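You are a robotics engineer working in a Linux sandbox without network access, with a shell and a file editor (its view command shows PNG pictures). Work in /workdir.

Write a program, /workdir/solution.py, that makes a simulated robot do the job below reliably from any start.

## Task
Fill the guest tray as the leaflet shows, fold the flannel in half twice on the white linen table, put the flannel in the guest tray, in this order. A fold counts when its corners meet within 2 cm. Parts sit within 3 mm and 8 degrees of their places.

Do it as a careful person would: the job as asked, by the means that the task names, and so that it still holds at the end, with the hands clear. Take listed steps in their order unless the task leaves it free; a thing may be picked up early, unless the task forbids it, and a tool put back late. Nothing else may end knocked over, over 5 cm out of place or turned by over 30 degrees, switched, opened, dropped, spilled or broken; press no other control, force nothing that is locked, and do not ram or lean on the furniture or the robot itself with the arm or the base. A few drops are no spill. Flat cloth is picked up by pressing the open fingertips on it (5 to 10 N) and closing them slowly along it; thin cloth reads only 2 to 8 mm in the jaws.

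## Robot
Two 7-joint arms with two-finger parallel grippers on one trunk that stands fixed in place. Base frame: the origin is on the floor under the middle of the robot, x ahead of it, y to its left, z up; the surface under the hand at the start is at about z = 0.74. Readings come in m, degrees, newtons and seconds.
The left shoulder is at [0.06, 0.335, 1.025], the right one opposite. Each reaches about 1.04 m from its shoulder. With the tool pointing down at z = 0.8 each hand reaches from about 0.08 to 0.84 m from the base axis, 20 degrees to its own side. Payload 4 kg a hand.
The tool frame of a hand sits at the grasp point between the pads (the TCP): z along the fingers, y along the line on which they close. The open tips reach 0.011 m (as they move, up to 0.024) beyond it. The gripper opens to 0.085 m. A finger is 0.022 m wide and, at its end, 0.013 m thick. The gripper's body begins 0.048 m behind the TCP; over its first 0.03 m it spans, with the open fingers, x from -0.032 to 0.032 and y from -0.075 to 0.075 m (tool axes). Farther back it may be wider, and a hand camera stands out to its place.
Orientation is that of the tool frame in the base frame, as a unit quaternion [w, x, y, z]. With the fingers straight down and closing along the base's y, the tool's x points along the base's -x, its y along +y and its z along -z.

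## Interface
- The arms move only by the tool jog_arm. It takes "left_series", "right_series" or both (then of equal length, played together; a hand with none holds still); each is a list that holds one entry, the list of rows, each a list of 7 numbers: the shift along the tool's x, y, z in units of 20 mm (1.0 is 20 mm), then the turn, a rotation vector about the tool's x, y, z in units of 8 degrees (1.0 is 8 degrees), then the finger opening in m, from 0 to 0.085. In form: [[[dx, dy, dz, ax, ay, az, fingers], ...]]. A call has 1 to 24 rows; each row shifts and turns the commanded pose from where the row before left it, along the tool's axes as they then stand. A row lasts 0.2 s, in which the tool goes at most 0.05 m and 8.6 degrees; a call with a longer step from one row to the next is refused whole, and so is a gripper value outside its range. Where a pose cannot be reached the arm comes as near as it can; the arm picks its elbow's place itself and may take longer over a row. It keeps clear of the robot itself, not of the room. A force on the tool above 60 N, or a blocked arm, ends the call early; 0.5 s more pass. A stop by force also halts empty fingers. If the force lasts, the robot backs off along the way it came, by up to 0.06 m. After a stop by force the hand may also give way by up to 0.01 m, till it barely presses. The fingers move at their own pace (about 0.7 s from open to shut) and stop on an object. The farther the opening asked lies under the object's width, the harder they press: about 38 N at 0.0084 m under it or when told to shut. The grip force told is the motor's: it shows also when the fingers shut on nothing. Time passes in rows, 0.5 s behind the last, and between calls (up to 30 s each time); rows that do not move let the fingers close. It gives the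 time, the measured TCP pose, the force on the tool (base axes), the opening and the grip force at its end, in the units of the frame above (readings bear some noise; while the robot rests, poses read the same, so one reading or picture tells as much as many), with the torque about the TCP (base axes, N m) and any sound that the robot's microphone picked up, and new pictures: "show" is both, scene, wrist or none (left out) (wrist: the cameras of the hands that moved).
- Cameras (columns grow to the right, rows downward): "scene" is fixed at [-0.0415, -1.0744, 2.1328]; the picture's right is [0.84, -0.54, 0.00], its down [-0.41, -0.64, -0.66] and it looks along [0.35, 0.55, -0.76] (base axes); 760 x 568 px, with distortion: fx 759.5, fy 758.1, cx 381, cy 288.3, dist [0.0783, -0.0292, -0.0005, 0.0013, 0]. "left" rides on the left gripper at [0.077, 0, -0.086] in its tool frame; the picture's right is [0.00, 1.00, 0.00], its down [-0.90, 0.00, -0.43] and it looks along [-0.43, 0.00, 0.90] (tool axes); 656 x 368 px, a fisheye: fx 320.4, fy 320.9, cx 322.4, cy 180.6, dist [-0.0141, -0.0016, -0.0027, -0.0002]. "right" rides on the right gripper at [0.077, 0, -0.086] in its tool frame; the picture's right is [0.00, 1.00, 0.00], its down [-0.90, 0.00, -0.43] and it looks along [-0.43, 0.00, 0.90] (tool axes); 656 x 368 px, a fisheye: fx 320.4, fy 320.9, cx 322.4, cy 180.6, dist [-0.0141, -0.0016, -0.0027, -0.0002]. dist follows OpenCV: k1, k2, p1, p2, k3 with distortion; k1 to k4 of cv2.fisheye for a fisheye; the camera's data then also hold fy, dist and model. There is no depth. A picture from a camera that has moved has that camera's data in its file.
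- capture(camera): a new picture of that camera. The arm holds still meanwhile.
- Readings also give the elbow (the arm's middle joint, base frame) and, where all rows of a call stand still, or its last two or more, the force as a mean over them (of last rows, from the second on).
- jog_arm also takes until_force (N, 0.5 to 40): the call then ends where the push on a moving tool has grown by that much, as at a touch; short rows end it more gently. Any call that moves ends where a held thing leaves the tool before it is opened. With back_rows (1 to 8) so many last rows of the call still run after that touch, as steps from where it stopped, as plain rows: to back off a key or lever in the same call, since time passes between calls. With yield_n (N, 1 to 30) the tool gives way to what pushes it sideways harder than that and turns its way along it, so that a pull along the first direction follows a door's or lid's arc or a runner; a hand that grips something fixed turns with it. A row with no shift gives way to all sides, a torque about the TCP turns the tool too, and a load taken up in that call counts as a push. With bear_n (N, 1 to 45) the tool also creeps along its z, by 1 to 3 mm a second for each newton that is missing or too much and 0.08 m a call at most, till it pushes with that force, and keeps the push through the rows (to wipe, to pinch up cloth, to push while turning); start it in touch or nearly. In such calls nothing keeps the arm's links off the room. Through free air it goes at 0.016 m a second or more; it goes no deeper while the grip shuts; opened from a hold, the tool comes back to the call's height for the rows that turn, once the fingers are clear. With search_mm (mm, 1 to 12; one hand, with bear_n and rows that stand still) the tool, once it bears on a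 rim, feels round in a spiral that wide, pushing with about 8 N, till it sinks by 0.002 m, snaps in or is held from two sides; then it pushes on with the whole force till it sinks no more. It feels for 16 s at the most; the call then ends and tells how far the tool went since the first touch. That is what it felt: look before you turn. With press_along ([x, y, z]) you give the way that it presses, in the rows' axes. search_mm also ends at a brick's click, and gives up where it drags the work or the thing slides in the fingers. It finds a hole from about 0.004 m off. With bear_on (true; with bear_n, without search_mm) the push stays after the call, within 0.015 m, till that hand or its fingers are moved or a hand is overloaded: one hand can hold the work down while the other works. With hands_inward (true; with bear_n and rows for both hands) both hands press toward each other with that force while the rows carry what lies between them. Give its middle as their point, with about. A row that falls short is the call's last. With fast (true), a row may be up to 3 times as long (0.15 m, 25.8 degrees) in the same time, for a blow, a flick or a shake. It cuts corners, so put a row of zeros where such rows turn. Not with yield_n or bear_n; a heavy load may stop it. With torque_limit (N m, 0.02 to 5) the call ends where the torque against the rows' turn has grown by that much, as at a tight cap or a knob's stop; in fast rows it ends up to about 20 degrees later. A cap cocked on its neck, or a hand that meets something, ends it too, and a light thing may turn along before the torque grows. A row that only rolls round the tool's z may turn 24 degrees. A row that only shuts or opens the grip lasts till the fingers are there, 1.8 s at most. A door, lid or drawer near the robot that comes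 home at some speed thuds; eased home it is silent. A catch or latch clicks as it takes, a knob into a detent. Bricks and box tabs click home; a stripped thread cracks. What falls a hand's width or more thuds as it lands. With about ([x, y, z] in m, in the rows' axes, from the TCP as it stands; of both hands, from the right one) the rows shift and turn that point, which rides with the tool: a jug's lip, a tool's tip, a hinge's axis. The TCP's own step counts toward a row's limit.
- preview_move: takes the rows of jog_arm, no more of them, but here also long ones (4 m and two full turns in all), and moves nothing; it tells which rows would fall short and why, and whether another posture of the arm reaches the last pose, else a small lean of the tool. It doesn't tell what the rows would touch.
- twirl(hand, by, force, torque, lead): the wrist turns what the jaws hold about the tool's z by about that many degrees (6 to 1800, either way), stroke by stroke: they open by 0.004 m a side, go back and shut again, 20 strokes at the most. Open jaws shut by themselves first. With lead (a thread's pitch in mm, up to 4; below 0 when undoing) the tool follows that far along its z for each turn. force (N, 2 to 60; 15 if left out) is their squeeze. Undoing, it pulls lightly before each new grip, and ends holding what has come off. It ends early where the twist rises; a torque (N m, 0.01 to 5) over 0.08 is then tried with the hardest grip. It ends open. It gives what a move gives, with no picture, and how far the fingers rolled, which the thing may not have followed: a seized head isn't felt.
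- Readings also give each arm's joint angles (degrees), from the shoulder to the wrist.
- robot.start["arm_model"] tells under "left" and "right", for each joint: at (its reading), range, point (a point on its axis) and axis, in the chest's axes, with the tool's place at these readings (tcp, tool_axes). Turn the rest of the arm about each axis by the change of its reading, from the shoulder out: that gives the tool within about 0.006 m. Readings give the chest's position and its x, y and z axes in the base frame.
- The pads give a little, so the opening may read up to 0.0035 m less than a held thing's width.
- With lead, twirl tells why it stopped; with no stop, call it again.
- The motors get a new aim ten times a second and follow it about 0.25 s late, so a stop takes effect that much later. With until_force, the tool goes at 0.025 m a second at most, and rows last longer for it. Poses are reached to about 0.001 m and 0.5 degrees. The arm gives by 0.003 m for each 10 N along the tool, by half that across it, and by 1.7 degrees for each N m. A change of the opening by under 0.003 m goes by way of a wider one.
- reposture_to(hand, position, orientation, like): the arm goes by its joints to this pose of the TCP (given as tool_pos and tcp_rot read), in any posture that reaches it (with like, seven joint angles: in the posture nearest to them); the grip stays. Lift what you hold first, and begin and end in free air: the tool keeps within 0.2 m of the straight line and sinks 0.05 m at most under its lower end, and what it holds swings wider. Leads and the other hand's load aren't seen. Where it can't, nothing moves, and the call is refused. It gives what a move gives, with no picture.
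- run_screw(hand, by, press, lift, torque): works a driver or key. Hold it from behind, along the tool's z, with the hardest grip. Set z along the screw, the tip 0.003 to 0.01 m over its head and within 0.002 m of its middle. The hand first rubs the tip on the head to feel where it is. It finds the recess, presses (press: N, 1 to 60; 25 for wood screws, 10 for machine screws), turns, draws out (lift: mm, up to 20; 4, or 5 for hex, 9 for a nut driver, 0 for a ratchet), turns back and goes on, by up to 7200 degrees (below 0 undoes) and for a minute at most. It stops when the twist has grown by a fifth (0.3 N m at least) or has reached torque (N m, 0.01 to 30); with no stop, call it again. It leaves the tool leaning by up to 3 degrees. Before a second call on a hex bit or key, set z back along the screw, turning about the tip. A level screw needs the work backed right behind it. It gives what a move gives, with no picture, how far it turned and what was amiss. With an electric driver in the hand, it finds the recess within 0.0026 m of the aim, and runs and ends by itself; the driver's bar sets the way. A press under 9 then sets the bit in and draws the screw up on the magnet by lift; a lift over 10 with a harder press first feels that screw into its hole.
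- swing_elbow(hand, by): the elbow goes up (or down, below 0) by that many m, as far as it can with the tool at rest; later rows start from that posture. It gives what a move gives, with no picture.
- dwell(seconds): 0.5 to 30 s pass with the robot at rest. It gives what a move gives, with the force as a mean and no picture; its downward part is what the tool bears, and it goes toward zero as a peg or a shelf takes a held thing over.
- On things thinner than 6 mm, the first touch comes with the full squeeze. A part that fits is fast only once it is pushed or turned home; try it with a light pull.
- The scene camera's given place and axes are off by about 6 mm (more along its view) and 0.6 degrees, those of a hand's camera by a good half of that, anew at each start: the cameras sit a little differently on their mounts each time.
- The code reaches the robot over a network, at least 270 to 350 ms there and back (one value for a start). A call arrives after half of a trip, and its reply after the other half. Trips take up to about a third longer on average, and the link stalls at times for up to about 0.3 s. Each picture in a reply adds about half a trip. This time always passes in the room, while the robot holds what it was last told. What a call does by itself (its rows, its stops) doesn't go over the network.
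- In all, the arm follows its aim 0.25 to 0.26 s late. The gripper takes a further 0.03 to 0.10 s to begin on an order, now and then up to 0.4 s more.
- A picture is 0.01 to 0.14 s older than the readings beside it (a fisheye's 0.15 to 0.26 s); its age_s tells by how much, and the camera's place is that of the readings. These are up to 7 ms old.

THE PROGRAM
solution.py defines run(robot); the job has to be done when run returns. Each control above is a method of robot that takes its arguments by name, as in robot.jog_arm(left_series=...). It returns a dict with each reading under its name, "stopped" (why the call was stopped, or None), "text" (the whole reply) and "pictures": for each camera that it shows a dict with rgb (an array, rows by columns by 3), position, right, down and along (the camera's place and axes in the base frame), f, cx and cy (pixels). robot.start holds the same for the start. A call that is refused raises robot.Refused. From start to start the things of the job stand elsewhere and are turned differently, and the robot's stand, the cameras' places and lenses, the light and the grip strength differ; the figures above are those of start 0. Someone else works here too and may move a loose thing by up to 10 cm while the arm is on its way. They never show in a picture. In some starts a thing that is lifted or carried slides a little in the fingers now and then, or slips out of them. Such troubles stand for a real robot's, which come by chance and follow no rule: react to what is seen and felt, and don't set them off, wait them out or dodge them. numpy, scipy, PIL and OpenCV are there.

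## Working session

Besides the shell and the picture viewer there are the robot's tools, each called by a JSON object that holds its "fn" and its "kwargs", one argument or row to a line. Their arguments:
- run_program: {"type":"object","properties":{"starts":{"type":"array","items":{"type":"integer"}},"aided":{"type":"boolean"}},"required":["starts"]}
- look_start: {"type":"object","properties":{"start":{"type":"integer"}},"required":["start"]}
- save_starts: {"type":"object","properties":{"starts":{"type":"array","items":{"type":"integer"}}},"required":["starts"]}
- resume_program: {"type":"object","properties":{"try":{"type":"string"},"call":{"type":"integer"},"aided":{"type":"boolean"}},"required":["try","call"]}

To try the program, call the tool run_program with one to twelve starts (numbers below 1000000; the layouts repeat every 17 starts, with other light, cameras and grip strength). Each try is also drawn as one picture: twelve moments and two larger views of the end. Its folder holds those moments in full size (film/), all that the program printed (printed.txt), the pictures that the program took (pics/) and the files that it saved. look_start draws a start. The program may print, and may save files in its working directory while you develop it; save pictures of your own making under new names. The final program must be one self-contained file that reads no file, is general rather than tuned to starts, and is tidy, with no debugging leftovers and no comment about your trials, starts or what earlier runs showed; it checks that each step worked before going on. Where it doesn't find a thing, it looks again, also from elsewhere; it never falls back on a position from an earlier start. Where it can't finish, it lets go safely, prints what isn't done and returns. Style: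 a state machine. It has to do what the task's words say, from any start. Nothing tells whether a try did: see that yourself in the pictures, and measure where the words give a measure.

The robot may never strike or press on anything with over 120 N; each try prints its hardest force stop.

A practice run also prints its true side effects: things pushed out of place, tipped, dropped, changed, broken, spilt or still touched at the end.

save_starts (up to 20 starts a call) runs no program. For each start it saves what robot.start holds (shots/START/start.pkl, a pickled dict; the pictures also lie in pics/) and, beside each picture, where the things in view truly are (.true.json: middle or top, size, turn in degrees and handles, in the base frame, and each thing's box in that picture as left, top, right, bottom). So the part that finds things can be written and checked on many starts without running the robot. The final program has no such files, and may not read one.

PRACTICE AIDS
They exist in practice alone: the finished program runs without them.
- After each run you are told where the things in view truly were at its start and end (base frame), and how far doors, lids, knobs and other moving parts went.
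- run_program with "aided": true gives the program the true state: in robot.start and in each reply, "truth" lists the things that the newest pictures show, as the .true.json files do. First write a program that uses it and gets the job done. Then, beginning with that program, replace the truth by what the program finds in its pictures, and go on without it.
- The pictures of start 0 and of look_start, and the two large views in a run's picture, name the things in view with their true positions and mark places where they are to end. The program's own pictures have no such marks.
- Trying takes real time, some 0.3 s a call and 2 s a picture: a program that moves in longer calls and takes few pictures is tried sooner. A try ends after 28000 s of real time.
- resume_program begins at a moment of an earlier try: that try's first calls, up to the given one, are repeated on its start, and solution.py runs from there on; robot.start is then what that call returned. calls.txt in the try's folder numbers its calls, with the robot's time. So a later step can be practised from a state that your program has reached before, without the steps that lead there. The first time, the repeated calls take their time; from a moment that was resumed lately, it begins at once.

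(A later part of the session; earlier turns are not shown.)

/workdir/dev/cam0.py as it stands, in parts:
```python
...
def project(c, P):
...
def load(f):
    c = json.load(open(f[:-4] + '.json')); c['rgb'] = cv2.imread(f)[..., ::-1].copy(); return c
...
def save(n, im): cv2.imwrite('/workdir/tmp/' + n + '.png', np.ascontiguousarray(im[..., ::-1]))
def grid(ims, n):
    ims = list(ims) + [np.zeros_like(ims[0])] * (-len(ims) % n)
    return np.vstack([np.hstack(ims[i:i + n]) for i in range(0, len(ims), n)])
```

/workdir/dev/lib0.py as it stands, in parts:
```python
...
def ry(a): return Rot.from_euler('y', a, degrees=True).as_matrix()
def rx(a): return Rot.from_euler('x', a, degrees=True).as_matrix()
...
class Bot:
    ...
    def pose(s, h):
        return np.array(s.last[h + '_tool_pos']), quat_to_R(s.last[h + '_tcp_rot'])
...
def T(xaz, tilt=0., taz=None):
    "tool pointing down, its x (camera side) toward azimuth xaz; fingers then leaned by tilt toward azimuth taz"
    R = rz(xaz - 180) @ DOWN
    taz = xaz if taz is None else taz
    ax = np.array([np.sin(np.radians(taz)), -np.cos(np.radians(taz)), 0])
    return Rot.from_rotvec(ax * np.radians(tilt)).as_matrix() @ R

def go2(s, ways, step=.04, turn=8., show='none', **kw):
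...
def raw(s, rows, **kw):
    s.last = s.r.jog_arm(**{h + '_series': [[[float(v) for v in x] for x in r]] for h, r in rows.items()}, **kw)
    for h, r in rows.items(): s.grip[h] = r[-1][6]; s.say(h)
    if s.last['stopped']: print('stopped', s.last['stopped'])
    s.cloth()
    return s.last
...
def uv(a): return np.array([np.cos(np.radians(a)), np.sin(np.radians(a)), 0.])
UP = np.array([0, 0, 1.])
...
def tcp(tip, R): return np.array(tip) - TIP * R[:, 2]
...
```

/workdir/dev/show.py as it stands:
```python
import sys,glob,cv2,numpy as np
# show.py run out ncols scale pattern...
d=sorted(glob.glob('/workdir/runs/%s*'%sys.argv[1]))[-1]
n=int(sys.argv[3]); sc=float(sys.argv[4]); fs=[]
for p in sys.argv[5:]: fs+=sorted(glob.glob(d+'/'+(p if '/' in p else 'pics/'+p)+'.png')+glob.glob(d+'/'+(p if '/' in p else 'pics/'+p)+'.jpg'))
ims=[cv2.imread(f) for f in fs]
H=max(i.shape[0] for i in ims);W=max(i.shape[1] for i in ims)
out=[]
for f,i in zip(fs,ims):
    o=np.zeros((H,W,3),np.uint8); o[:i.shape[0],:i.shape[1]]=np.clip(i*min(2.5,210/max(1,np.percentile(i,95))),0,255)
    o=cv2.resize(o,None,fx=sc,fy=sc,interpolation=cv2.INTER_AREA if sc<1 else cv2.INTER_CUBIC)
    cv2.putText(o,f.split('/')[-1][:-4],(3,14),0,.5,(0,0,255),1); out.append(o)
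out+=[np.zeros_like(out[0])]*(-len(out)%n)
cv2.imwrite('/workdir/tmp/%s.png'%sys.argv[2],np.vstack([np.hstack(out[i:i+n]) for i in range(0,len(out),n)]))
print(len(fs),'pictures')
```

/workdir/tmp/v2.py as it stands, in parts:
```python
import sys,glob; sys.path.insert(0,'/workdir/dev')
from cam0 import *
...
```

View /workdir/tmp/a.png

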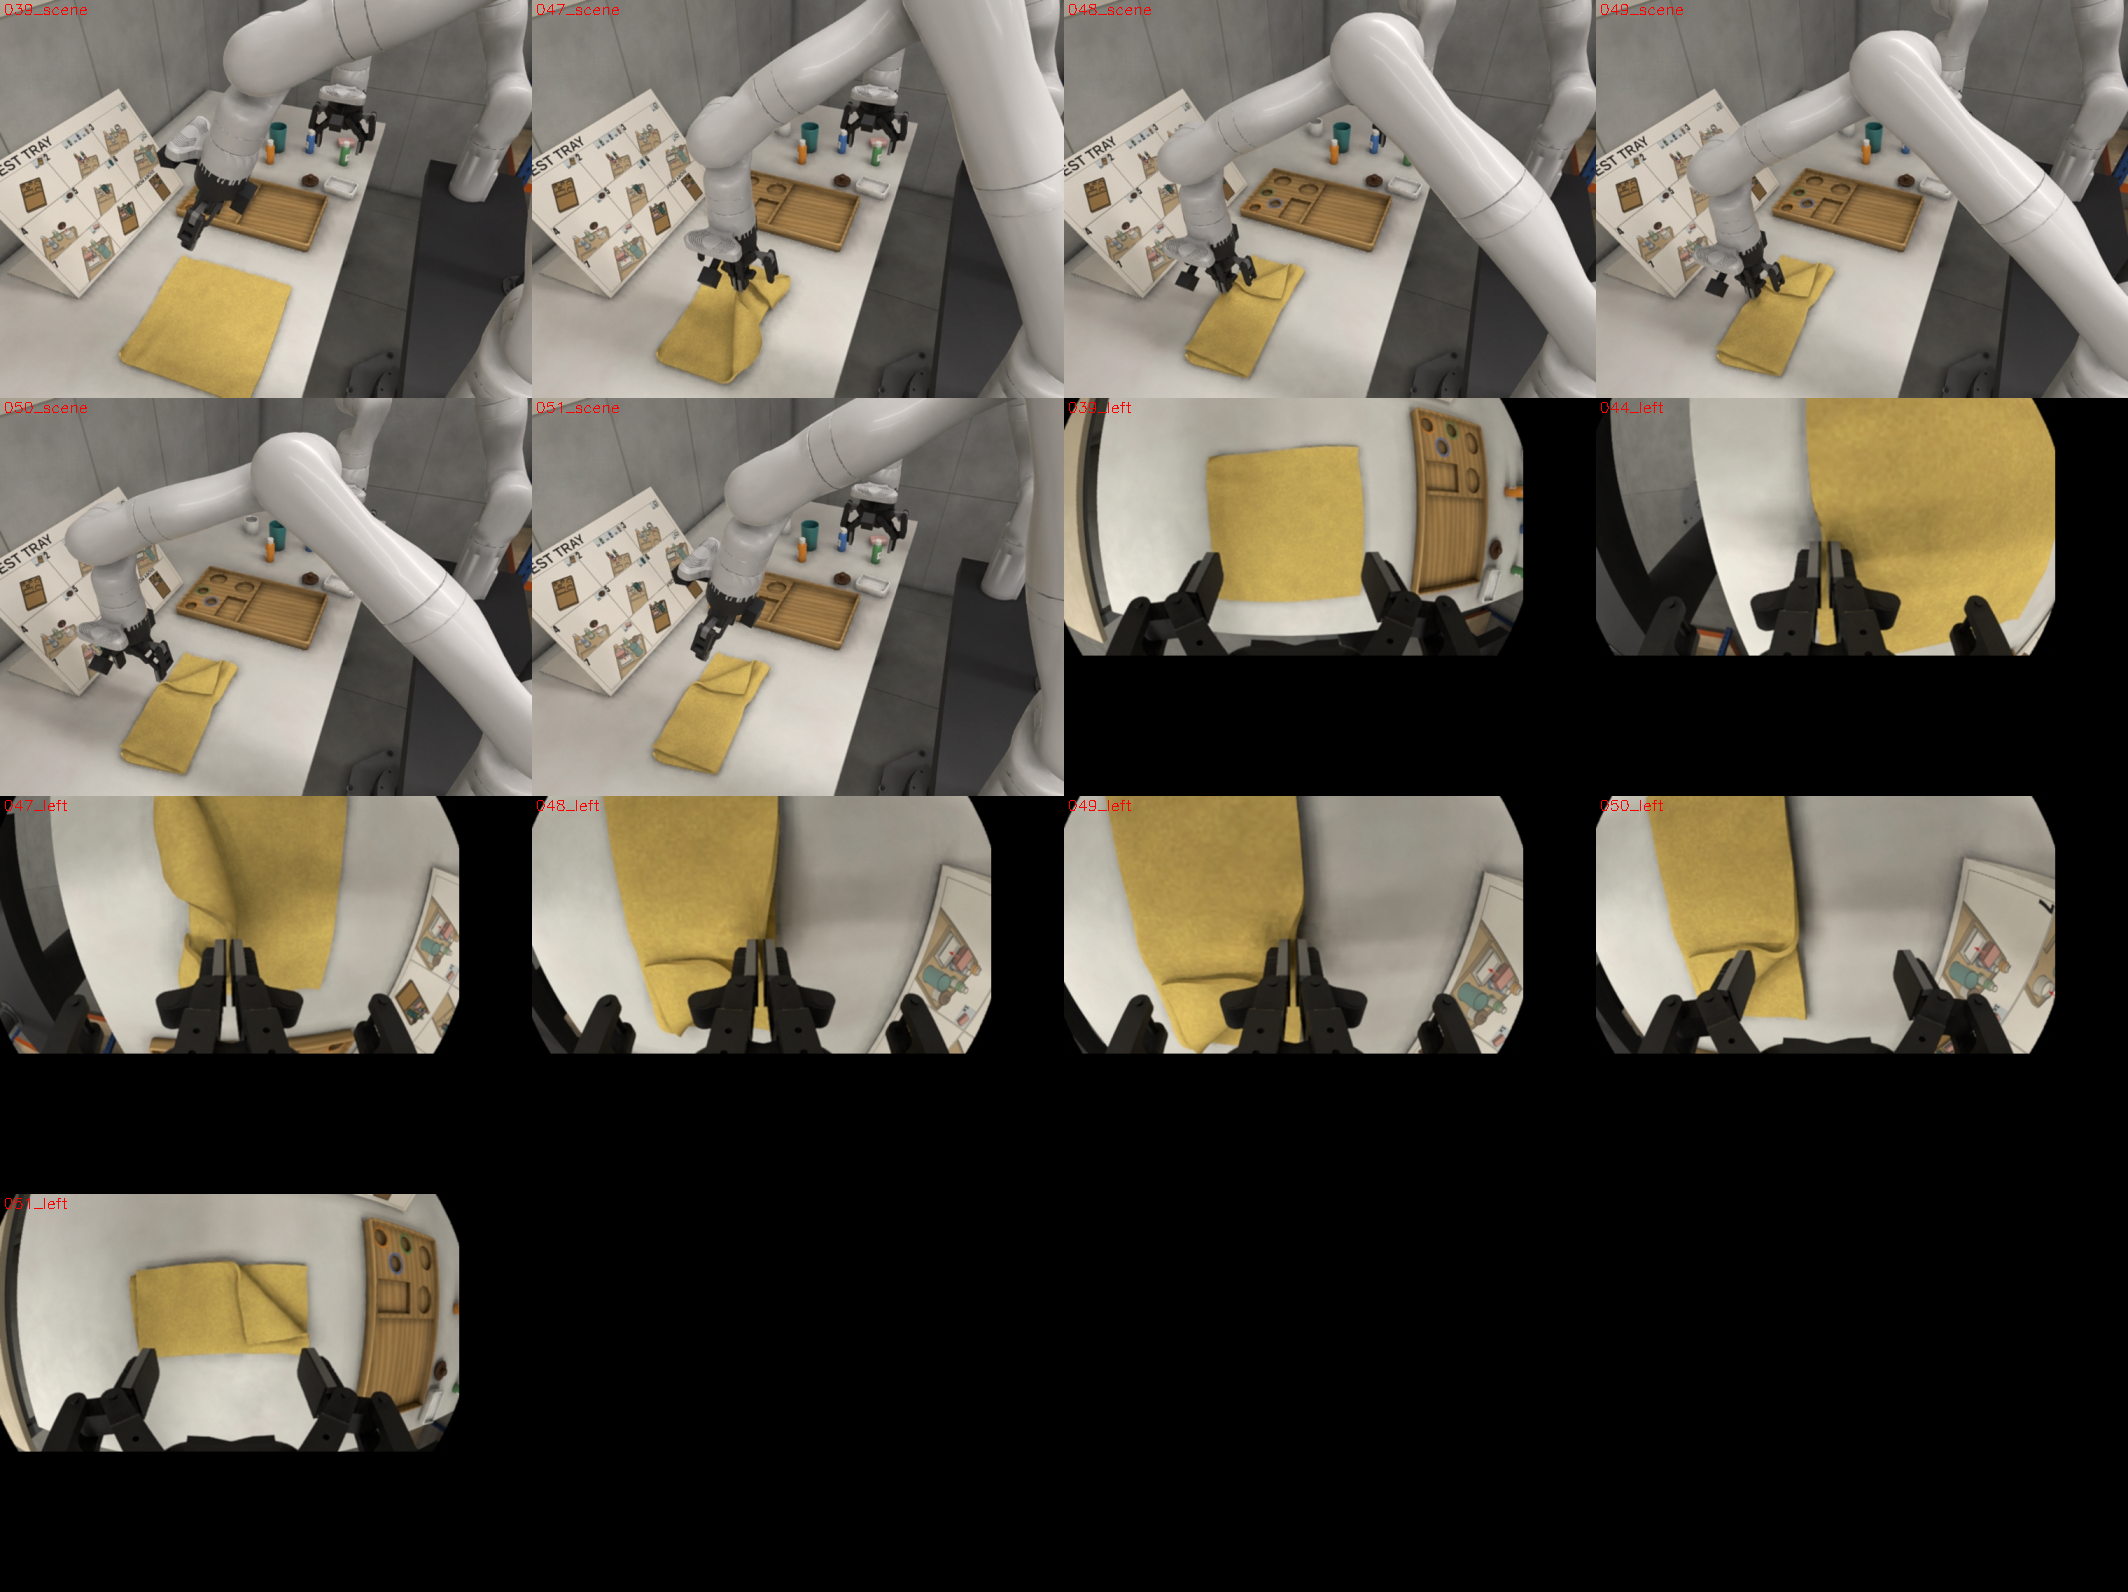

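```bash
cd /workdir
cat >> dev/lib0.py <<'E'

def pinch2(s, W, opening=.04, f=7, show='none', n=10, follow=1.):
    "W: hand -> (edge point under the tip's low corner, inward azimuth, R, bite)"
    tips = {}
    for h, (e, a, R, bite) in W.items():
        low = np.array([e[0], e[1], .74]) + uv(a) * (bite - opening / 2)
        tips[h] = low + R[:, 0] * .011 * (1 if R[2, 0] > .05 else 0)
    s.go2({h: [(tcp(tips[h] + UP * .06, W[h][2]), W[h][2], opening), (tcp(tips[h] + UP * .012, W[h][2]), W[h][2])] for h in W})
    for h, (e, a, R, bite) in W.items():
        s.go2({h: [(tcp(tips[h] - UP * .01, R), R)]}, until_force=2.5, step=.01)
        pa = [float(v) for v in R.T @ -UP]
        d = R.T @ uv(a) * follow * opening / 2 / n / .02
        s.raw({h: [[0] * 6 + [opening]] * 2 + [[*d, 0, 0, 0, g] for g in np.linspace(opening, 0, n + 1)[1:]] + [[0] * 7] * 3}, bear_n=f, press_along=pa, show=show)
Bot.pinch2 = pinch2
E
cat dev/lib0.py - > solution.py <<'E'

def run(robot):
    b = Bot(robot)
    RR, RL = T(90, 20), T(-90, 20)
    A, C = np.array([.412, .173]), np.array([.405, .440])
    b.go2({'left': [([.42, .44, .9], RL, .04)], 'right': [([.42, .15, .9], RR, .04)]})
    b.pinch2({'right': (A + [0, .008], 0, RR, .02), 'left': (C - [0, .008], 0, RL, .02)}, show='wrist')
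    def at(u, z, pitch=0, g=None):
        rr, rl = ry(-pitch) @ RR, ry(-pitch) @ RL
        e = () if g is None else (g,)
        return (tcp([A[0] + u, A[1] + .018, .744 + z], rr), rr) + e, (tcp([C[0] + u, C[1] - .018, .744 + z], rl), rl) + e
    def path(*ws, **kw): return b.go2({'right': [at(*w)[0] for w in ws], 'left': [at(*w)[1] for w in ws]}, **kw)
    path((.025, .03), (.07, .07), (.13, .085), step=.02, show='both')
    path((.20, .07), (.24, .035), step=.02, show='both')
    path((.25, .012), step=.01, show='both')
    path((.26, .012, 0, .04), (.275, .012, 0, .07), (.28, .012, 0, .085), (.28, .06, 0, .085), step=.01, show='both')
    b.go2({'left': [([.60, .30, .93], T(0, 20), .085)], 'right': [([.4, -.1, .95], T(90), .085)]}, show='both')
E
```

```text
(no output)
```

{"fn": "resume_program", "kwargs": {
  "try": "007_start14",
  "call": 27,
  "aided": true
}}

```text
start 14: the program ran to its end; ended at 95 s after 11 calls; force stops 0; side effects: none; picture: runs/009_start14/film.png
truly, at the start (base frame, m): guest tray middle [0.588, -0.033, 0.754], turned -90.0 degrees; guest soap dish middle [0.39, -0.198, 0.753], turned -8.0 degrees; guest soap middle [0.428, -0.448, 0.751], turned -154.0 degrees; rinsing tumbler middle [0.63, -0.338, 0.783], turned -85.0 degrees; cotton pad jar middle [0.748, -0.402, 0.763], turned 24.0 degrees; jar lid middle [0.48, -0.204, 0.755], turned -6.0 degrees; small shampoo bottle middle [0.627, -0.259, 0.78], turned 81.0 degrees; small conditioner bottle middle [0.528, -0.364, 0.78], turned 97.0 degrees; small lotion bottle middle [0.412, -0.337, 0.78], turned -82.0 degrees; flannel middle [0.63, 0.277, 0.755]; white linen table top [0.685, 0.05, 0.74], turned 90.0 degrees; guest tray top [0.507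, -0.034, 0.746], turned -90.0 degrees
truly, at the end (base frame, m): guest tray middle [0.588, -0.033, 0.754], turned -90.0 degrees; guest soap dish middle [0.39, -0.198, 0.753], turned -8.0 degrees; guest soap middle [0.428, -0.448, 0.751], turned -154.0 degrees; rinsing tumbler middle [0.63, -0.338, 0.783], turned -85.0 degrees; cotton pad jar middle [0.748, -0.402, 0.763], turned 24.0 degrees; jar lid middle [0.48, -0.204, 0.755], turned -6.0 degrees; small shampoo bottle middle [0.627, -0.259, 0.78], turned 81.0 degrees; small conditioner bottle middle [0.528, -0.364, 0.78], turned 97.0 degrees; small lotion bottle middle [0.412, -0.337, 0.78], turned -82.0 degrees; flannel middle [0.612, 0.312, 0.747]; white linen table top [0.685, 0.05, 0.74], turned 90.0 degrees; guest tray top [0.507, -0.034, 0.746], turned -90.0 degrees; guest tray leaflet middle [0.911, 0.155, 0.873], turned -91.0 degrees
nd): the force on the tool changed by as much as was asked; the commanded pose now lies on the row's line, as far along as the tool got
t 75.8 left at [0.4051 0.4303 0.7674] err [ 0.1  0.4 11.1] rot 0.3 F [0.0, 0.4, 3.2] gap 0.0407 gf 0 q [-51  45 -29 115   5  34 114]
    cloth [[0.404, 0.439, 0.743], [0.432, 0.178, 0.748], [0.676, 0.184, 0.748], [0.651, 0.448, 0.746]] 0.758
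t 79.6 left at [0.4241 0.4297 0.7694]  F [-0.4, 0.0, 6.1] gap 0.0061 gf 12 q [-49  46 -29 111   5  36 112]
    cloth [[0.426, 0.441, 0.741], [0.432, 0.177, 0.748], [0.676, 0.184, 0.748], [0.65, 0.448, 0.746]] 0.758
t 82.6 right at [0.542  0.183  0.8501] err [ 0.   0.2 -1.5] rot 0.5 F [-0.6, 0.5, -0.8] gap 0.0021 gf 25 q [ 26  60 -38  57  21  56  38]
t 82.6 left at [0.5345 0.4305 0.8486] err [-0.5  0.3 -3. ] rot 0.5 F [0.0, -0.4, 0.4] gap 0.0028 gf 26 q [-42  46 -31  88   3  58 106]
    cloth [[0.507, 0.443, 0.752], [0.503, 0.175, 0.757], [0.676, 0.184, 0.748], [0.65, 0.448, 0.746]] 0.826
t 85.5 right at [0.652  0.1827 0.8019] err [ 0.  -0.1  0.3] rot 0.6 F [-0.6, -0.1, 0.0] gap 0.0021 gf 26 q [ 28  77 -37  24  20  70  51]
t 85.5 left at [0.6452 0.4297 0.8019] err [ 0.2 -0.5  0.3] rot 0.4 F [0.8, 0.2, 0.1] gap 0.0028 gf 26 q [-32  60 -28  65   5  64 103]
    cloth [[0.551, 0.444, 0.759], [0.545, 0.177, 0.743], [0.676, 0.184, 0.748], [0.652, 0.448, 0.746]] 0.779
t 87.6 right at [0.6617 0.1825 0.7782] err [-0.3 -0.3 -0.4] rot 0.3 F [-0.5, 0.5, -0.7] gap 0.0021 gf 25 q [ 30  82 -36  15  20  74  53]
t 87.6 left at [0.6561 0.4311 0.7815] err [1.1 0.9 2.9] rot 0.1 F [-0.3, -0.7, 4.0] gap 0.0028 gf 26 q [-31  63 -27  61   5  65 104]
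    cloth [[0.556, 0.446, 0.743], [0.545, 0.179, 0.743], [0.677, 0.185, 0.746], [0.662, 0.443, 0.743]] 0.763
t 89.6 right at [0.6717 0.1816 0.7793] err [-20.3  -1.2 -47.3] rot 0.5 F [-0.1, -0.5, -0.1] gap 0.0705 gf 0 q [ 33  86 -36   4  20  79  57]
t 89.6 left at [0.6714 0.4298 0.7756] err [-13.6  -0.4 -51. ] rot 0.1 F [0.9, 0.1, -0.4] gap 0.0694 gf 0 q [-29  65 -27  57   6  67 104]
    cloth [[0.554, 0.446, 0.743], [0.545, 0.179, 0.743], [0.677, 0.185, 0.743], [0.682, 0.438, 0.755]] 0.759
t 94.6 left at [0.6016 0.2998 0.9303] err [ 1.6 -0.2  0.3] rot 0.1 F [0.0, -0.6, 0.1] gap 0.0850 gf 0 q [ 14  26  15 101 -10  35   6]
t 94.6 right at [ 0.4006 -0.0991  0.9497] err [ 0.6  0.9 -0.3] rot 0.3 F [-0.4, -0.1, 0.5] gap 0.0851 gf 0 q [ 10  23 -32 100  14  60  43]
    cloth [[0.554, 0.446, 0.743], [0.545, 0.179, 0.743], [0.677, 0.185, 0.743], [0.682, 0.438, 0.755]] 0.759
```

```bash
cd /workdir; grep -v "^stopped" runs/009*/printed.txt | cut -c1-130 | sed -n 7,15p; python3 dev/show.py 009 a 4 0.7  '04*_left' '05*_left' '04*_right' '05*_right'
```

```text
t 70.1 right at [0.4123 0.1832 0.7675] err [ 0.3  0.1 11.2] rot 0.1 F [-0.3, 0.5, 2.7] gap 0.0403 gf 0 q [ 32  56 -31  86  25  29 
    cloth [[0.405, 0.44, 0.743], [0.413, 0.175, 0.743], [0.677, 0.185, 0.748], [0.65, 0.448, 0.746]] 0.758
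t 74.0 right at [0.4316 0.1844 0.7689]  F [-1.6, -0.5, 8.7] gap 0.0029 gf 16 q [ 30  57 -32  83  25  31  25]
    cloth [[0.404, 0.439, 0.743], [0.432, 0.178, 0.746], [0.676, 0.184, 0.748], [0.651, 0.448, 0.746]] 0.758
t 75.8 left at [0.4051 0.4303 0.7674] err [ 0.1  0.4 11.1] rot 0.3 F [0.0, 0.4, 3.2] gap 0.0407 gf 0 q [-51  45 -29 115   5  34 11
    cloth [[0.404, 0.439, 0.743], [0.432, 0.178, 0.748], [0.676, 0.184, 0.748], [0.651, 0.448, 0.746]] 0.758
t 79.6 left at [0.4241 0.4297 0.7694]  F [-0.4, 0.0, 6.1] gap 0.0061 gf 12 q [-49  46 -29 111   5  36 112]
    cloth [[0.426, 0.441, 0.741], [0.432, 0.177, 0.748], [0.676, 0.184, 0.748], [0.65, 0.448, 0.746]] 0.758
t 82.6 right at [0.542  0.183  0.8501] err [ 0.   0.2 -1.5] rot 0.5 F [-0.6, 0.5, -0.8] gap 0.0021 gf 25 q [ 26  60 -38  57  21  5
14 pictures
```

View /workdir/tmp/a.png

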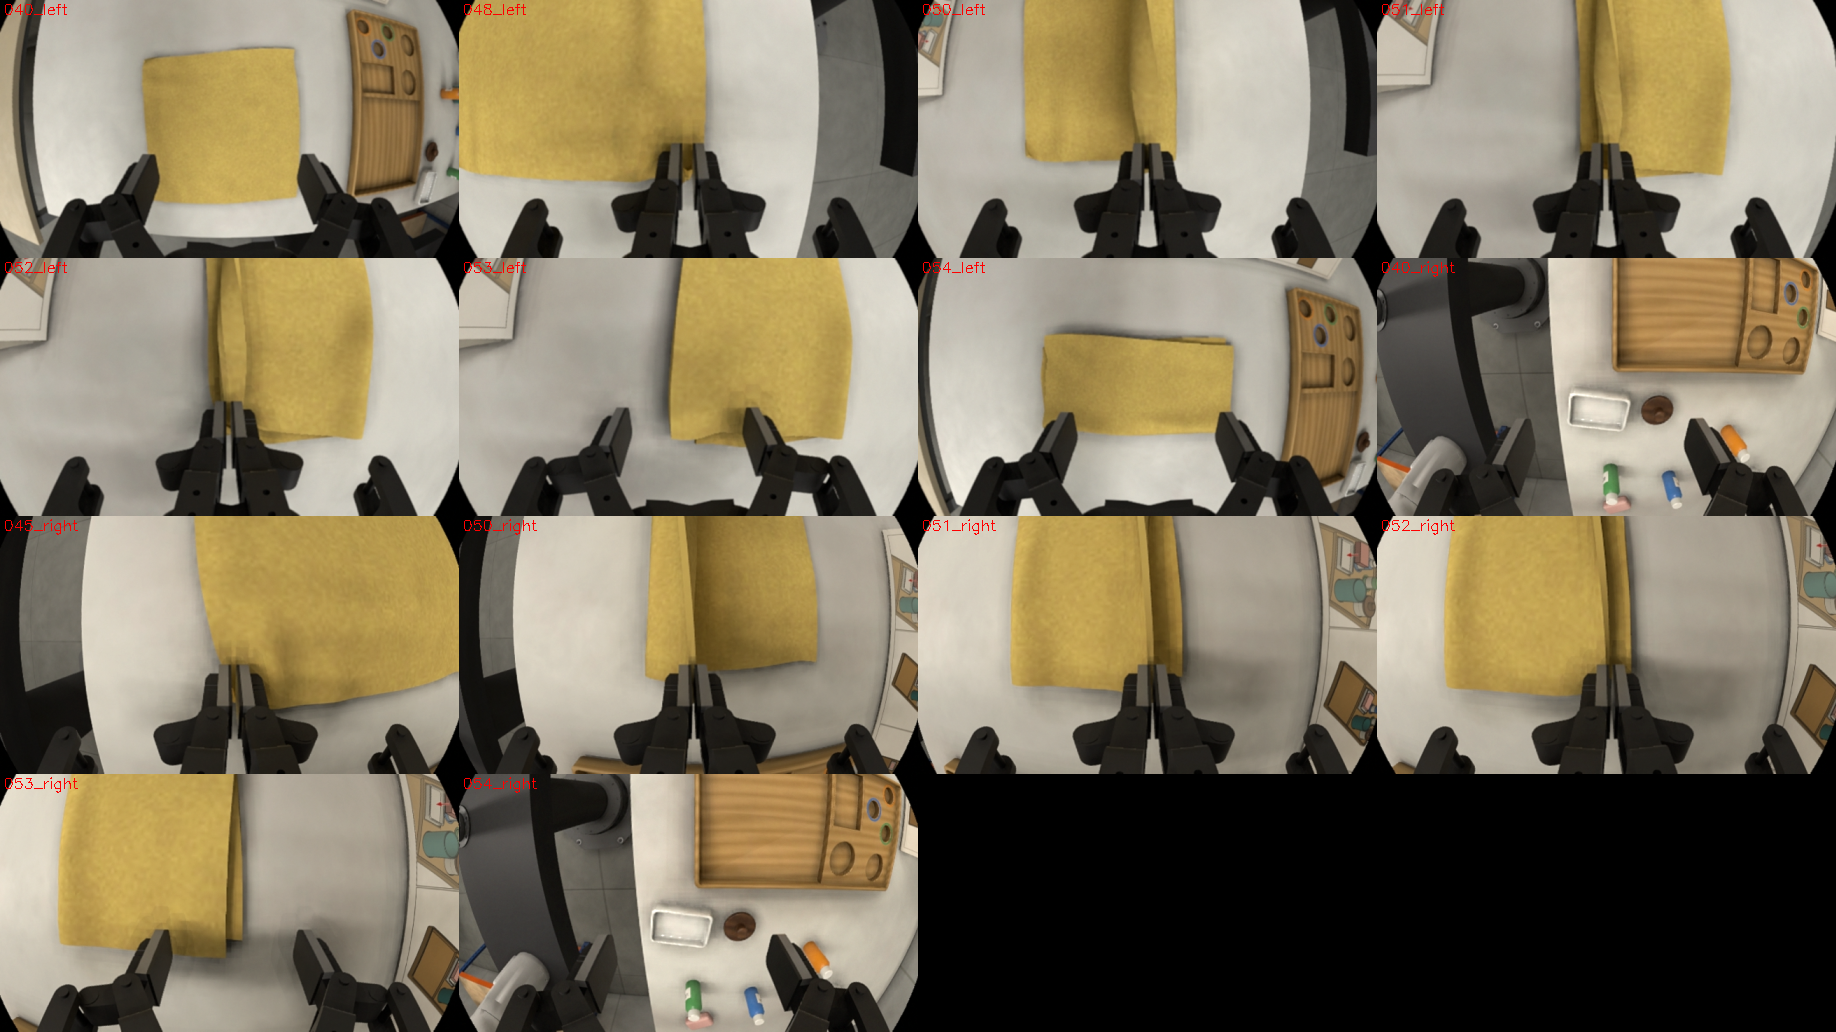

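```bash
cd /workdir; tail -1 runs/009*/calls.txt; cat dev/lib0.py - > solution.py <<'E'

def run(robot):
    b = Bot(robot)
    R = T(0, 0)
    A = np.array([.614, .181])
    b.go2({'left': [([.61, .18, .86], R, .04)]})
    b.pinch2({'left': (A, 90, R, .024)}, opening=.044, show='wrist')
    def at(u, z, pitch=0, g=None):
        r = rx(-pitch) @ R
        return (tcp([A[0] + .002, A[1] + u, .748 + z], r), r) + (() if g is None else (g,))
    def path(*ws, **kw): return b.go2({'left': [at(*w) for w in ws]}, **kw)
    path((.028, .03), (.07, .075, 10), (.13, .10, 20), step=.02, show='both')
    path((.20, .08, 25), (.235, .045, 25), step=.02, show='both')
    path((.245, .018, 25), step=.01, show='both')
    path((.255, .022, 25, .04), (.27, .028, 25, .07), (.28, .03, 25, .085), (.28, .08, 25, .085), step=.01, show='both')
    b.go2({'left': [([.63, .38, .90], T(0, 20), .085)]}, show='both')
E
```

```text
38 94.6 s jog_arm
```

{"fn": "resume_program", "kwargs": {
  "try": "009_start14",
  "call": 38,
  "aided": true
}}

```text
start 14: the program ran to its end; ended at 119 s after 9 calls; force stops 0; side effects: none; picture: runs/010_start14/film.png
truly, at the start (base frame, m): guest tray middle [0.588, -0.033, 0.754], turned -90.0 degrees; guest soap dish middle [0.39, -0.198, 0.753], turned -8.0 degrees; guest soap middle [0.428, -0.448, 0.751], turned -154.0 degrees; rinsing tumbler middle [0.63, -0.338, 0.783], turned -85.0 degrees; cotton pad jar middle [0.748, -0.402, 0.763], turned 24.0 degrees; jar lid middle [0.48, -0.204, 0.755], turned -6.0 degrees; small shampoo bottle middle [0.627, -0.259, 0.78], turned 81.0 degrees; small conditioner bottle middle [0.528, -0.364, 0.78], turned 97.0 degrees; small lotion bottle middle [0.412, -0.337,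 0.78], turned -82.0 degrees; flannel middle [0.63, 0.277, 0.755]; white linen table top [0.685, 0.05, 0.74], turned 90.0 degrees; guest tray top [0.507, -0.034, 0.746], turned -90.0 degrees
truly, at the end (base frame, m): guest tray middle [0.588, -0.033, 0.754], turned -90.0 degrees; guest soap dish middle [0.39, -0.198, 0.753], turned -8.0 degrees; guest soap middle [0.428, -0.448, 0.751], turned -154.0 degrees; rinsing tumbler middle [0.63, -0.338, 0.783], turned -85.0 degrees; cotton pad jar middle [0.748, -0.402, 0.763], turned 24.0 degrees; jar lid middle [0.48, -0.204, 0.755], turned -6.0 degrees; small shampoo bottle middle [0.627, -0.259, 0.78], turned 81.0 degrees; small conditioner bottle middle [0.528, -0.364, 0.78], turned 97.0 degrees; small lotion bottle middle [0.412, -0.337, 0.78], turned -82.0 degrees; flannel middle [0.616, 0.361, 0.752]; white linen table top [0.685, 0.05, 0.74], turned 90.0 degrees; guest tray top [0.507, -0.034, 0.746], turned -90.0 degrees; guest tray leaflet middle [0.911, 0.155, 0.873], turned -91.0 degrees
t 97.3 left at [0.61   0.1812 0.8603] err [0.  1.2 0.3] rot 0.2 F [0.9, 0.2, 0.3] gap 0.0397 gf 0 q [ 22  45  14  75 -11  61  -7]
    cloth [[0.54, 0.443, 0.746], [0.547, 0.175, 0.759], [0.679, 0.185, 0.745], [0.664, 0.441, 0.756]] 0.761
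t 99.5 left at [0.6139 0.1826 0.7748] err [-0.1 -0.4 -1.2] rot 0.3 F [-0.3, -0.1, 0.4] gap 0.0438 gf 0 q [ 21  52  12  78 -12  51  -6]
    cloth [[0.54, 0.443, 0.746], [0.547, 0.175, 0.759], [0.679, 0.185, 0.745], [0.664, 0.441, 0.756]] 0.761
stopped stopped in row 3 (left hand): the force on the tool changed by as much as was asked; the commanded pose now lies on the row's line, as far along as the tool got
t 101.0 left at [0.6144 0.1825 0.7691] err [ 0.4 -0.5 15.1] rot 0.4 F [-0.4, 0.0, 2.0] gap 0.0443 gf 0 q [ 21  53  12  78 -12  50  -6]
    cloth [[0.54, 0.443, 0.746], [0.548, 0.175, 0.759], [0.679, 0.185, 0.745], [0.664, 0.441, 0.755]] 0.761
t 104.9 left at [0.6141 0.2028 0.7698]  F [0.1, -0.7, 6.4] gap 0.0034 gf 26 q [ 19  52  12  80 -12  49  -4]
    cloth [[0.54, 0.44, 0.746], [0.553, 0.175, 0.743], [0.679, 0.181, 0.748], [0.664, 0.44, 0.755]] 0.775
t 108.0 left at [0.6151 0.3208 0.8665] err [-0.9  1.6 -4.1] rot 0.6 F [-0.7, -0.1, 0.0] gap 0.0030 gf 26 q [-10  45   1  76 -22  64  21]
    cloth [[0.54, 0.44, 0.746], [0.564, 0.264, 0.758], [0.682, 0.183, 0.749], [0.664, 0.44, 0.755]] 0.874
t 110.5 left at [0.6165 0.4265 0.8134] err [ 0.5  0.4 -1.4] rot 0.3 F [-0.8, 0.9, -0.2] gap 0.0030 gf 26 q [-23  54  -1  70 -24  68  34]
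    cloth [[0.54, 0.44, 0.746], [0.543, 0.311, 0.752], [0.718, 0.281, 0.743], [0.664, 0.441, 0.755]] 0.823
t 112.3 left at [0.6159 0.4367 0.7887] err [-0.1  0.6  0.9] rot 0.2 F [0.1, -0.1, -0.3] gap 0.0030 gf 25 q [-24  57  -1  70 -24  66  35]
    cloth [[0.54, 0.44, 0.746], [0.544, 0.313, 0.754], [0.719, 0.288, 0.743], [0.664, 0.441, 0.755]] 0.798
t 115.5 left at [0.6162 0.4711 0.8509] err [ 0.2 -0.   1.1] rot 0.3 F [0.9, 0.5, 0.6] gap 0.0853 gf 0 q [-26  54  -1  63 -22  76  34]
    cloth [[0.54, 0.44, 0.746], [0.574, 0.296, 0.75], [0.72, 0.286, 0.743], [0.647, 0.462, 0.759]] 0.78
t 118.2 left at [0.629  0.3805 0.8992] err [-1.   0.5 -0.8] rot 0.2 F [-0.2, -0.6, 0.0] gap 0.0853 gf 0 q [  2  31  12  97 -16  33  19]
    cloth [[0.54, 0.44, 0.746], [0.574, 0.296, 0.75], [0.72, 0.286, 0.743], [0.647, 0.462, 0.759]] 0.78
```

```bash
cd /workdir; cat > dev/crop.py <<'E'
import sys,glob; sys.path.insert(0,'/workdir/dev')
from cam0 import *
# crop.py run out x y halfsize ncols px patterns : crops round a table point
d=sorted(glob.glob('/workdir/runs/%s*'%sys.argv[1]))[-1]
x,y,r=map(float,sys.argv[3:6]); n=int(sys.argv[6]); px=int(sys.argv[7]); ims=[]
for p in sys.argv[8:]:
  for f in sorted(glob.glob(d+'/pics/'+p+'.png')):
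    c=load(f); q=project(c,[[x+a*r,y+b*r,.76] for a,b in((0,0),(1,0),(0,1),(-1,0),(0,-1))])
    s=min(400,np.linalg.norm(q[1:]-q[0],axis=1).max())
    M=np.array([[2*s/px,0,q[0,0]-s],[0,2*s/px,q[0,1]-s]])
    im=cv2.warpAffine(c['rgb'],M,(px,px),flags=cv2.INTER_CUBIC|cv2.WARP_INVERSE_MAP)
    im=np.clip(im*min(2.5,215/max(1,np.percentile(im,95))),0,255).astype(np.uint8)
    cv2.putText(im,f.split('/')[-1][:-4],(3,14),0,.5,(255,0,0),1); ims.append(im)
save(sys.argv[2],grid(ims,n))
E
python3 dev/crop.py 010 a .61 .32 .17 6 300 '*_scene' '*_left'
```

```text
(no output)
```

View /workdir/tmp/a.png

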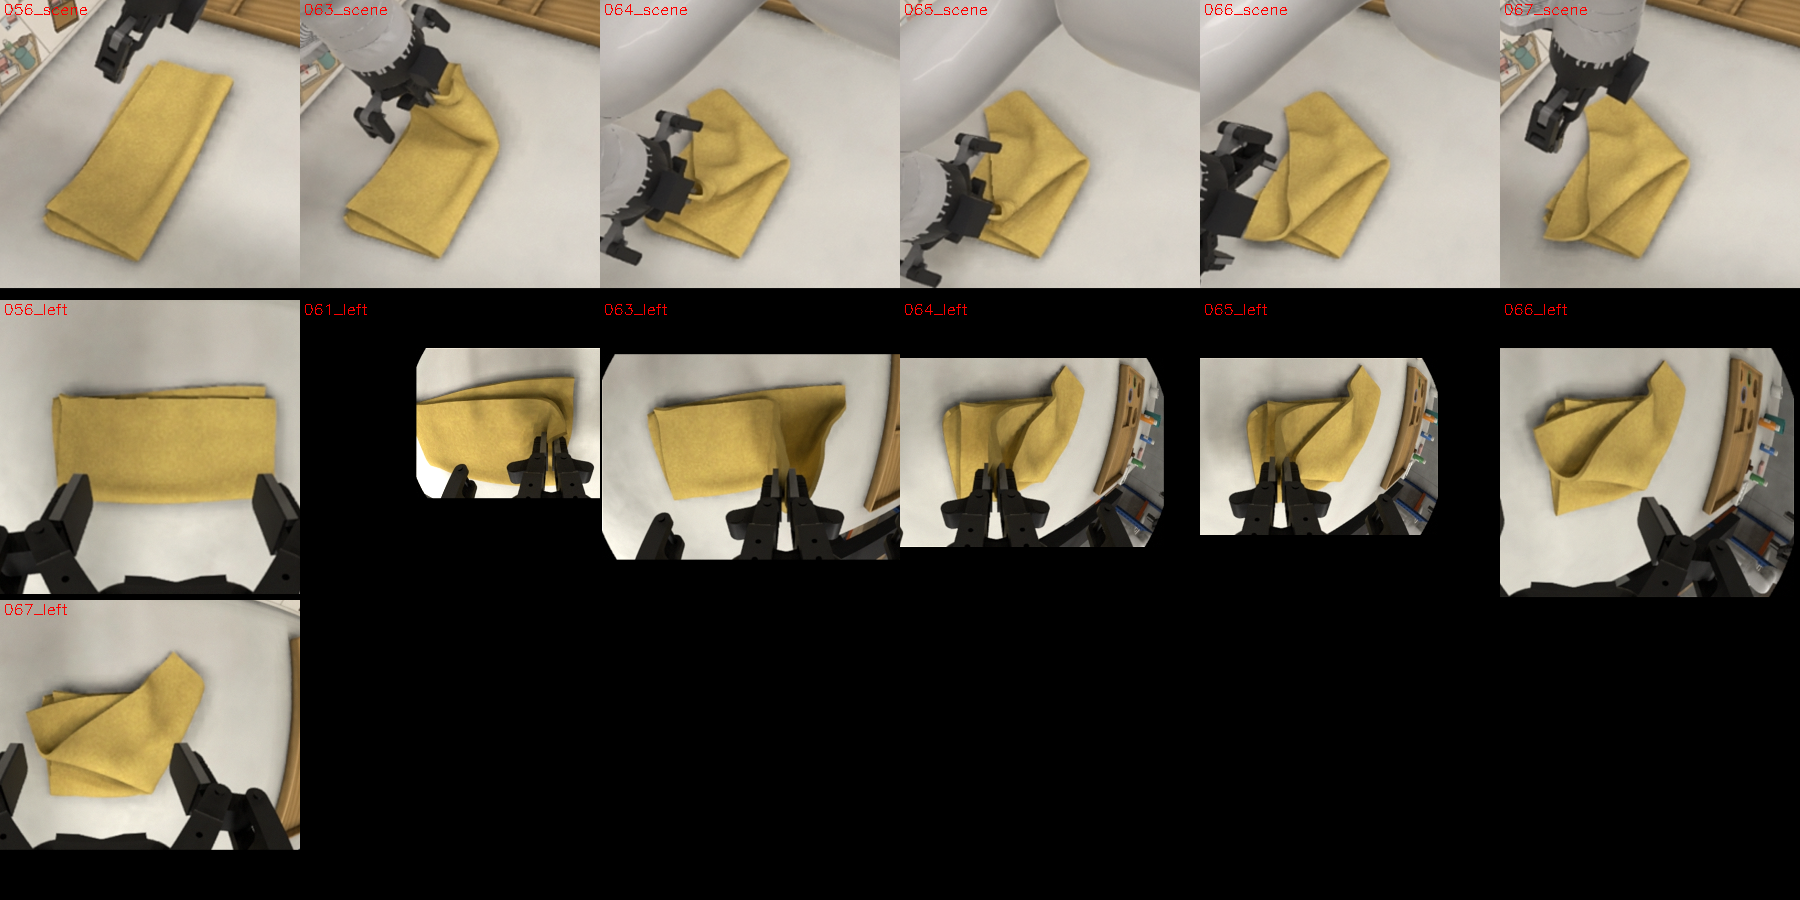

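```bash
cd /workdir; cat dev/lib0.py - > solution.py <<'E'

def run(robot):
    b = Bot(robot)
    R0 = T(0, 0)
    b.go2({'left': [([.61, .18, .86], R0, .04)]})
    for al, follow, bite, op, f in [(10, 1, .026, .044, 8), (18, 1, .026, .044, 8), (12, 0, .026, .044, 8), (0, 0, .06, .05, 10)]:
        print('=== variant', al, follow, bite, op, f)
        R = rx(al) @ R0
        y = min(c[1] for c in b.C) + .005
        y = np.sort(b.C[:, 1])[:2].mean()
        A = np.array([.625, y])
        b.pinch2({'left': (A, 90, R, bite)}, opening=op, follow=follow, f=f)
        p, _ = b.pose('left')
        b.go2({'left': [(p + [0, .005, .04], R)]}, step=.015, show='both')
        q = tcp([A[0], A[1] + .015, .755], R0)
        b.go2({'left': [(q, R0), (q - [0, .01, 0], R0, .05), (q + [0, -.02, 0], R0, .07), (q + [0, -.02, .08], R0, .044)]}, step=.015, show='scene')
E
```

```text
(no output)
```

{"fn": "resume_program", "kwargs": {
  "try": "009_start14",
  "call": 38,
  "aided": true
}}

```text
start 14: the program ran to its end; ended at 154 s after 21 calls; force stops 0; side effects: none; picture: runs/011_start14/film.png
truly, at the start (base frame, m): guest tray middle [0.588, -0.033, 0.754], turned -90.0 degrees; guest soap dish middle [0.39, -0.198, 0.753], turned -8.0 degrees; guest soap middle [0.428, -0.448, 0.751], turned -154.0 degrees; rinsing tumbler middle [0.63, -0.338, 0.783], turned -85.0 degrees; cotton pad jar middle [0.748, -0.402, 0.763], turned 24.0 degrees; jar lid middle [0.48, -0.204, 0.755], turned -6.0 degrees; small shampoo bottle middle [0.627, -0.259, 0.78], turned 81.0 degrees; small conditioner bottle middle [0.528, -0.364, 0.78], turned 97.0 degrees; small lotion bottle middle [0.412, -0.337, 0.78], turned -82.0 degrees; flannel middle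 [0.63, 0.277, 0.755]; white linen table top [0.685, 0.05, 0.74], turned 90.0 degrees; guest tray top [0.507, -0.034, 0.746], turned -90.0 degrees
truly, at the end (base frame, m): guest tray middle [0.588, -0.033, 0.754], turned -90.0 degrees; guest soap dish middle [0.39, -0.198, 0.753], turned -8.0 degrees; guest soap middle [0.428, -0.448, 0.751], turned -154.0 degrees; rinsing tumbler middle [0.63, -0.338, 0.783], turned -85.0 degrees; cotton pad jar middle [0.748, -0.402, 0.763], turned 24.0 degrees; jar lid middle [0.48, -0.204, 0.755], turned -6.0 degrees; small shampoo bottle middle [0.627, -0.259, 0.78], turned 81.0 degrees; small conditioner bottle middle [0.528, -0.364, 0.78], turned 97.0 degrees; small lotion bottle middle [0.412, -0.337, 0.78], turned -82.0 degrees; flannel middle [0.615, 0.253, 0.748]; white linen table top [0.685, 0.05, 0.74], turned 90.0 degrees; guest tray top [0.507, -0.034, 0.746], turned -90.0 degrees; guest tray leaflet middle [0.911, 0.155, 0.873], turned -91.0 degrees
5, 0.436, 0.755]] 0.762
stopped stopped in row 2 (left hand): the force on the tool changed by as much as was asked; the commanded pose now lies on the row's line, as far along as the tool got
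t 126.0 left at [0.6239 0.1726 0.7677] err [-1.1  1.1 14.2] rot 0.3 F [-0.2, 0.7, 0.6] gap 0.0444 gf 0 q [ 28  57  15  70  -2  58 -19]
    cloth [[0.54, 0.434, 0.746], [0.551, 0.166, 0.758], [0.684, 0.179, 0.743], [0.665, 0.436, 0.755]] 0.762
t 135.7 left at [0.627 0.17  0.77 ]  F [1.6, -0.2, 8.2] gap 0.0072 gf 18 q [ 29  57  15  69  -1  58 -19]
    cloth [[0.544, 0.418, 0.746], [0.558, 0.153, 0.76], [0.686, 0.162, 0.743], [0.669, 0.421, 0.755]] 0.77
t 137.6 left at [0.6247 0.1773 0.8039] err [-2.3  2.3 -6.1] rot 0.8 F [0.4, 0.2, 0.9] gap 0.0044 gf 26 q [ 28  54  15  68  -1  63 -18]
    cloth [[0.544, 0.418, 0.746], [0.564, 0.156, 0.765], [0.682, 0.167, 0.768], [0.669, 0.421, 0.755]] 0.804
t 140.8 left at [0.6248 0.1665 0.8593] err [-0.2 -1.   0.3] rot 0.4 F [-0.7, -0.2, 0.4] gap 0.0445 gf 0 q [ 20  47   8  70  -6  63 -12]
    cloth [[0.544, 0.418, 0.746], [0.552, 0.153, 0.759], [0.685, 0.165, 0.743], [0.669, 0.421, 0.755]] 0.761
=== variant 0 0 0.06 0.05 10
t 142.6 left at [0.6257 0.194  0.775 ] err [ 0.7  0.  -1. ] rot 0.4 F [0.0, -0.1, -0.4] gap 0.0503 gf 0 q [17 53  7 76 -8 52 -8]
    cloth [[0.544, 0.418, 0.746], [0.552, 0.153, 0.759], [0.685, 0.165, 0.743], [0.669, 0.421, 0.755]] 0.761
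stopped stopped in row 3 (left hand): the force on the tool changed by as much as was asked; the commanded pose now lies on the row's line, as far along as the tool got
t 144.1 left at [0.6256 0.1936 0.7695] err [ 0.6 -0.4 15.5] rot 0.3 F [-0.2, -0.6, 2.0] gap 0.0503 gf 0 q [17 53  7 76 -7 51 -8]
    cloth [[0.544, 0.418, 0.746], [0.552, 0.153, 0.759], [0.685, 0.164, 0.743], [0.669, 0.421, 0.755]] 0.76
t 148.2 left at [0.6263 0.1927 0.7708]  F [-1.8, 0.9, 11.7] gap 0.0105 gf 24 q [17 53  7 76 -7 51 -8]
    cloth [[0.547, 0.403, 0.747], [0.571, 0.149, 0.759], [0.68, 0.164, 0.743], [0.671, 0.404, 0.755]] 0.768
t 149.7 left at [0.6253 0.198  0.8039] err [-1.   0.3 -6.9] rot 0.4 F [-0.3, 1.6, 0.0] gap 0.0090 gf 20 q [17 50  7 75 -7 56 -8]
    cloth [[0.547, 0.402, 0.746], [0.575, 0.149, 0.774], [0.68, 0.177, 0.763], [0.672, 0.404, 0.755]] 0.798
t 153.8 left at [0.6241 0.1542 0.8582] err [-0.9  0.2 -0.8] rot 0.4 F [0.0, 0.0, 0.0] gap 0.0439 gf 0 q [ 21  48   8  69  -6  64 -13]
    cloth [[0.551, 0.386, 0.746], [0.562, 0.123, 0.744], [0.659, 0.116, 0.743], [0.675, 0.385, 0.755]] 0.767
```

```bash
cd /workdir; grep -v "^stopped\|cloth" runs/011*/printed.txt | cut -c1-120; python3 dev/crop.py 011 a .61 .22 .12 5 360 '*_scene' '*_left'
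```

```text
t 97.3 left at [0.61   0.1812 0.8603] err [0.  1.2 0.3] rot 0.2 F [0.9, 0.2, 0.3] gap 0.0397 gf 0 q [ 22  45  14  75 -11
=== variant 10 1 0.026 0.044 8
t 99.7 left at [0.6246 0.1791 0.7759] err [-0.4 -0.7  0.3] rot 0.4 F [-0.3, -0.1, 0.4] gap 0.0438 gf 0 q [ 28  56  17  7
t 101.2 left at [0.6247 0.1792 0.767 ] err [-0.3 -0.6 13.4] rot 0.3 F [-0.7, -0.3, 0.4] gap 0.0438 gf 0 q [ 28  57  17  
t 105.1 left at [0.6265 0.1991 0.7695]  F [0.8, -2.3, 9.1] gap 0.0081 gf 16 q [ 26  56  17  73  -6  55 -13]
t 107.0 left at [0.6248 0.2069 0.8046] err [-1.7  2.8 -4.9] rot 0.6 F [0.7, -0.5, -0.3] gap 0.0045 gf 26 q [ 26  53  17 
t 110.2 left at [0.6258 0.1747 0.8583] err [ 0.8 -0.3 -0.7] rot 0.3 F [-0.6, -0.8, -0.1] gap 0.0444 gf 0 q [ 21  47  12 
=== variant 18 1 0.026 0.044 8
t 112.2 left at [0.6243 0.1702 0.7757] err [-0.7  0.6  0.9] rot 0.3 F [1.0, 0.1, -0.3] gap 0.0444 gf 0 q [ 33  59  20  6
t 113.6 left at [0.6239 0.1704 0.77  ] err [-1.1  0.8 17.2] rot 0.3 F [0.2, 0.3, 1.2] gap 0.0440 gf 0 q [ 33  60  19  66
t 117.6 left at [0.6264 0.1891 0.7669]  F [0.6, -3.0, 9.3] gap 0.0059 gf 10 q [ 32  59  19  68   0  60 -21]
t 119.2 left at [0.6242 0.1969 0.8018] err [-2.2  2.8 -5.1] rot 0.5 F [0.5, 0.6, -0.1] gap 0.0032 gf 26 q [ 31  56  20  
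t 122.7 left at [0.6256 0.1681 0.8586] err [ 0.6  0.1 -0.4] rot 0.4 F [-0.6, 0.2, 0.1] gap 0.0444 gf 0 q [ 21  47  10  7
=== variant 12 0 0.026 0.044 8
t 124.5 left at [0.6252 0.1707 0.7756] err [ 0.2 -0.8  0.1] rot 0.3 F [0.1, -0.3, -0.6] gap 0.0444 gf 0 q [ 28  56  15  
t 126.0 left at [0.6239 0.1726 0.7677] err [-1.1  1.1 14.2] rot 0.3 F [-0.2, 0.7, 0.6] gap 0.0444 gf 0 q [ 28  57  15  7
t 135.7 left at [0.627 0.17  0.77 ]  F [1.6, -0.2, 8.2] gap 0.0072 gf 18 q [ 29  57  15  69  -1  58 -19]
t 137.6 left at [0.6247 0.1773 0.8039] err [-2.3  2.3 -6.1] rot 0.8 F [0.4, 0.2, 0.9] gap 0.0044 gf 26 q [ 28  54  15  6
t 140.8 left at [0.6248 0.1665 0.8593] err [-0.2 -1.   0.3] rot 0.4 F [-0.7, -0.2, 0.4] gap 0.0445 gf 0 q [ 20  47   8  
=== variant 0 0 0.06 0.05 10
t 142.6 left at [0.6257 0.194  0.775 ] err [ 0.7  0.  -1. ] rot 0.4 F [0.0, -0.1, -0.4] gap 0.0503 gf 0 q [17 53  7 76 -
t 144.1 left at [0.6256 0.1936 0.7695] err [ 0.6 -0.4 15.5] rot 0.3 F [-0.2, -0.6, 2.0] gap 0.0503 gf 0 q [17 53  7 76 -
t 148.2 left at [0.6263 0.1927 0.7708]  F [-1.8, 0.9, 11.7] gap 0.0105 gf 24 q [17 53  7 76 -7 51 -8]
t 149.7 left at [0.6253 0.198  0.8039] err [-1.   0.3 -6.9] rot 0.4 F [-0.3, 1.6, 0.0] gap 0.0090 gf 20 q [17 50  7 75 -
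t 153.8 left at [0.6241 0.1542 0.8582] err [-0.9  0.2 -0.8] rot 0.4 F [0.0, 0.0, 0.0] gap 0.0439 gf 0 q [ 21  48   8  69
```

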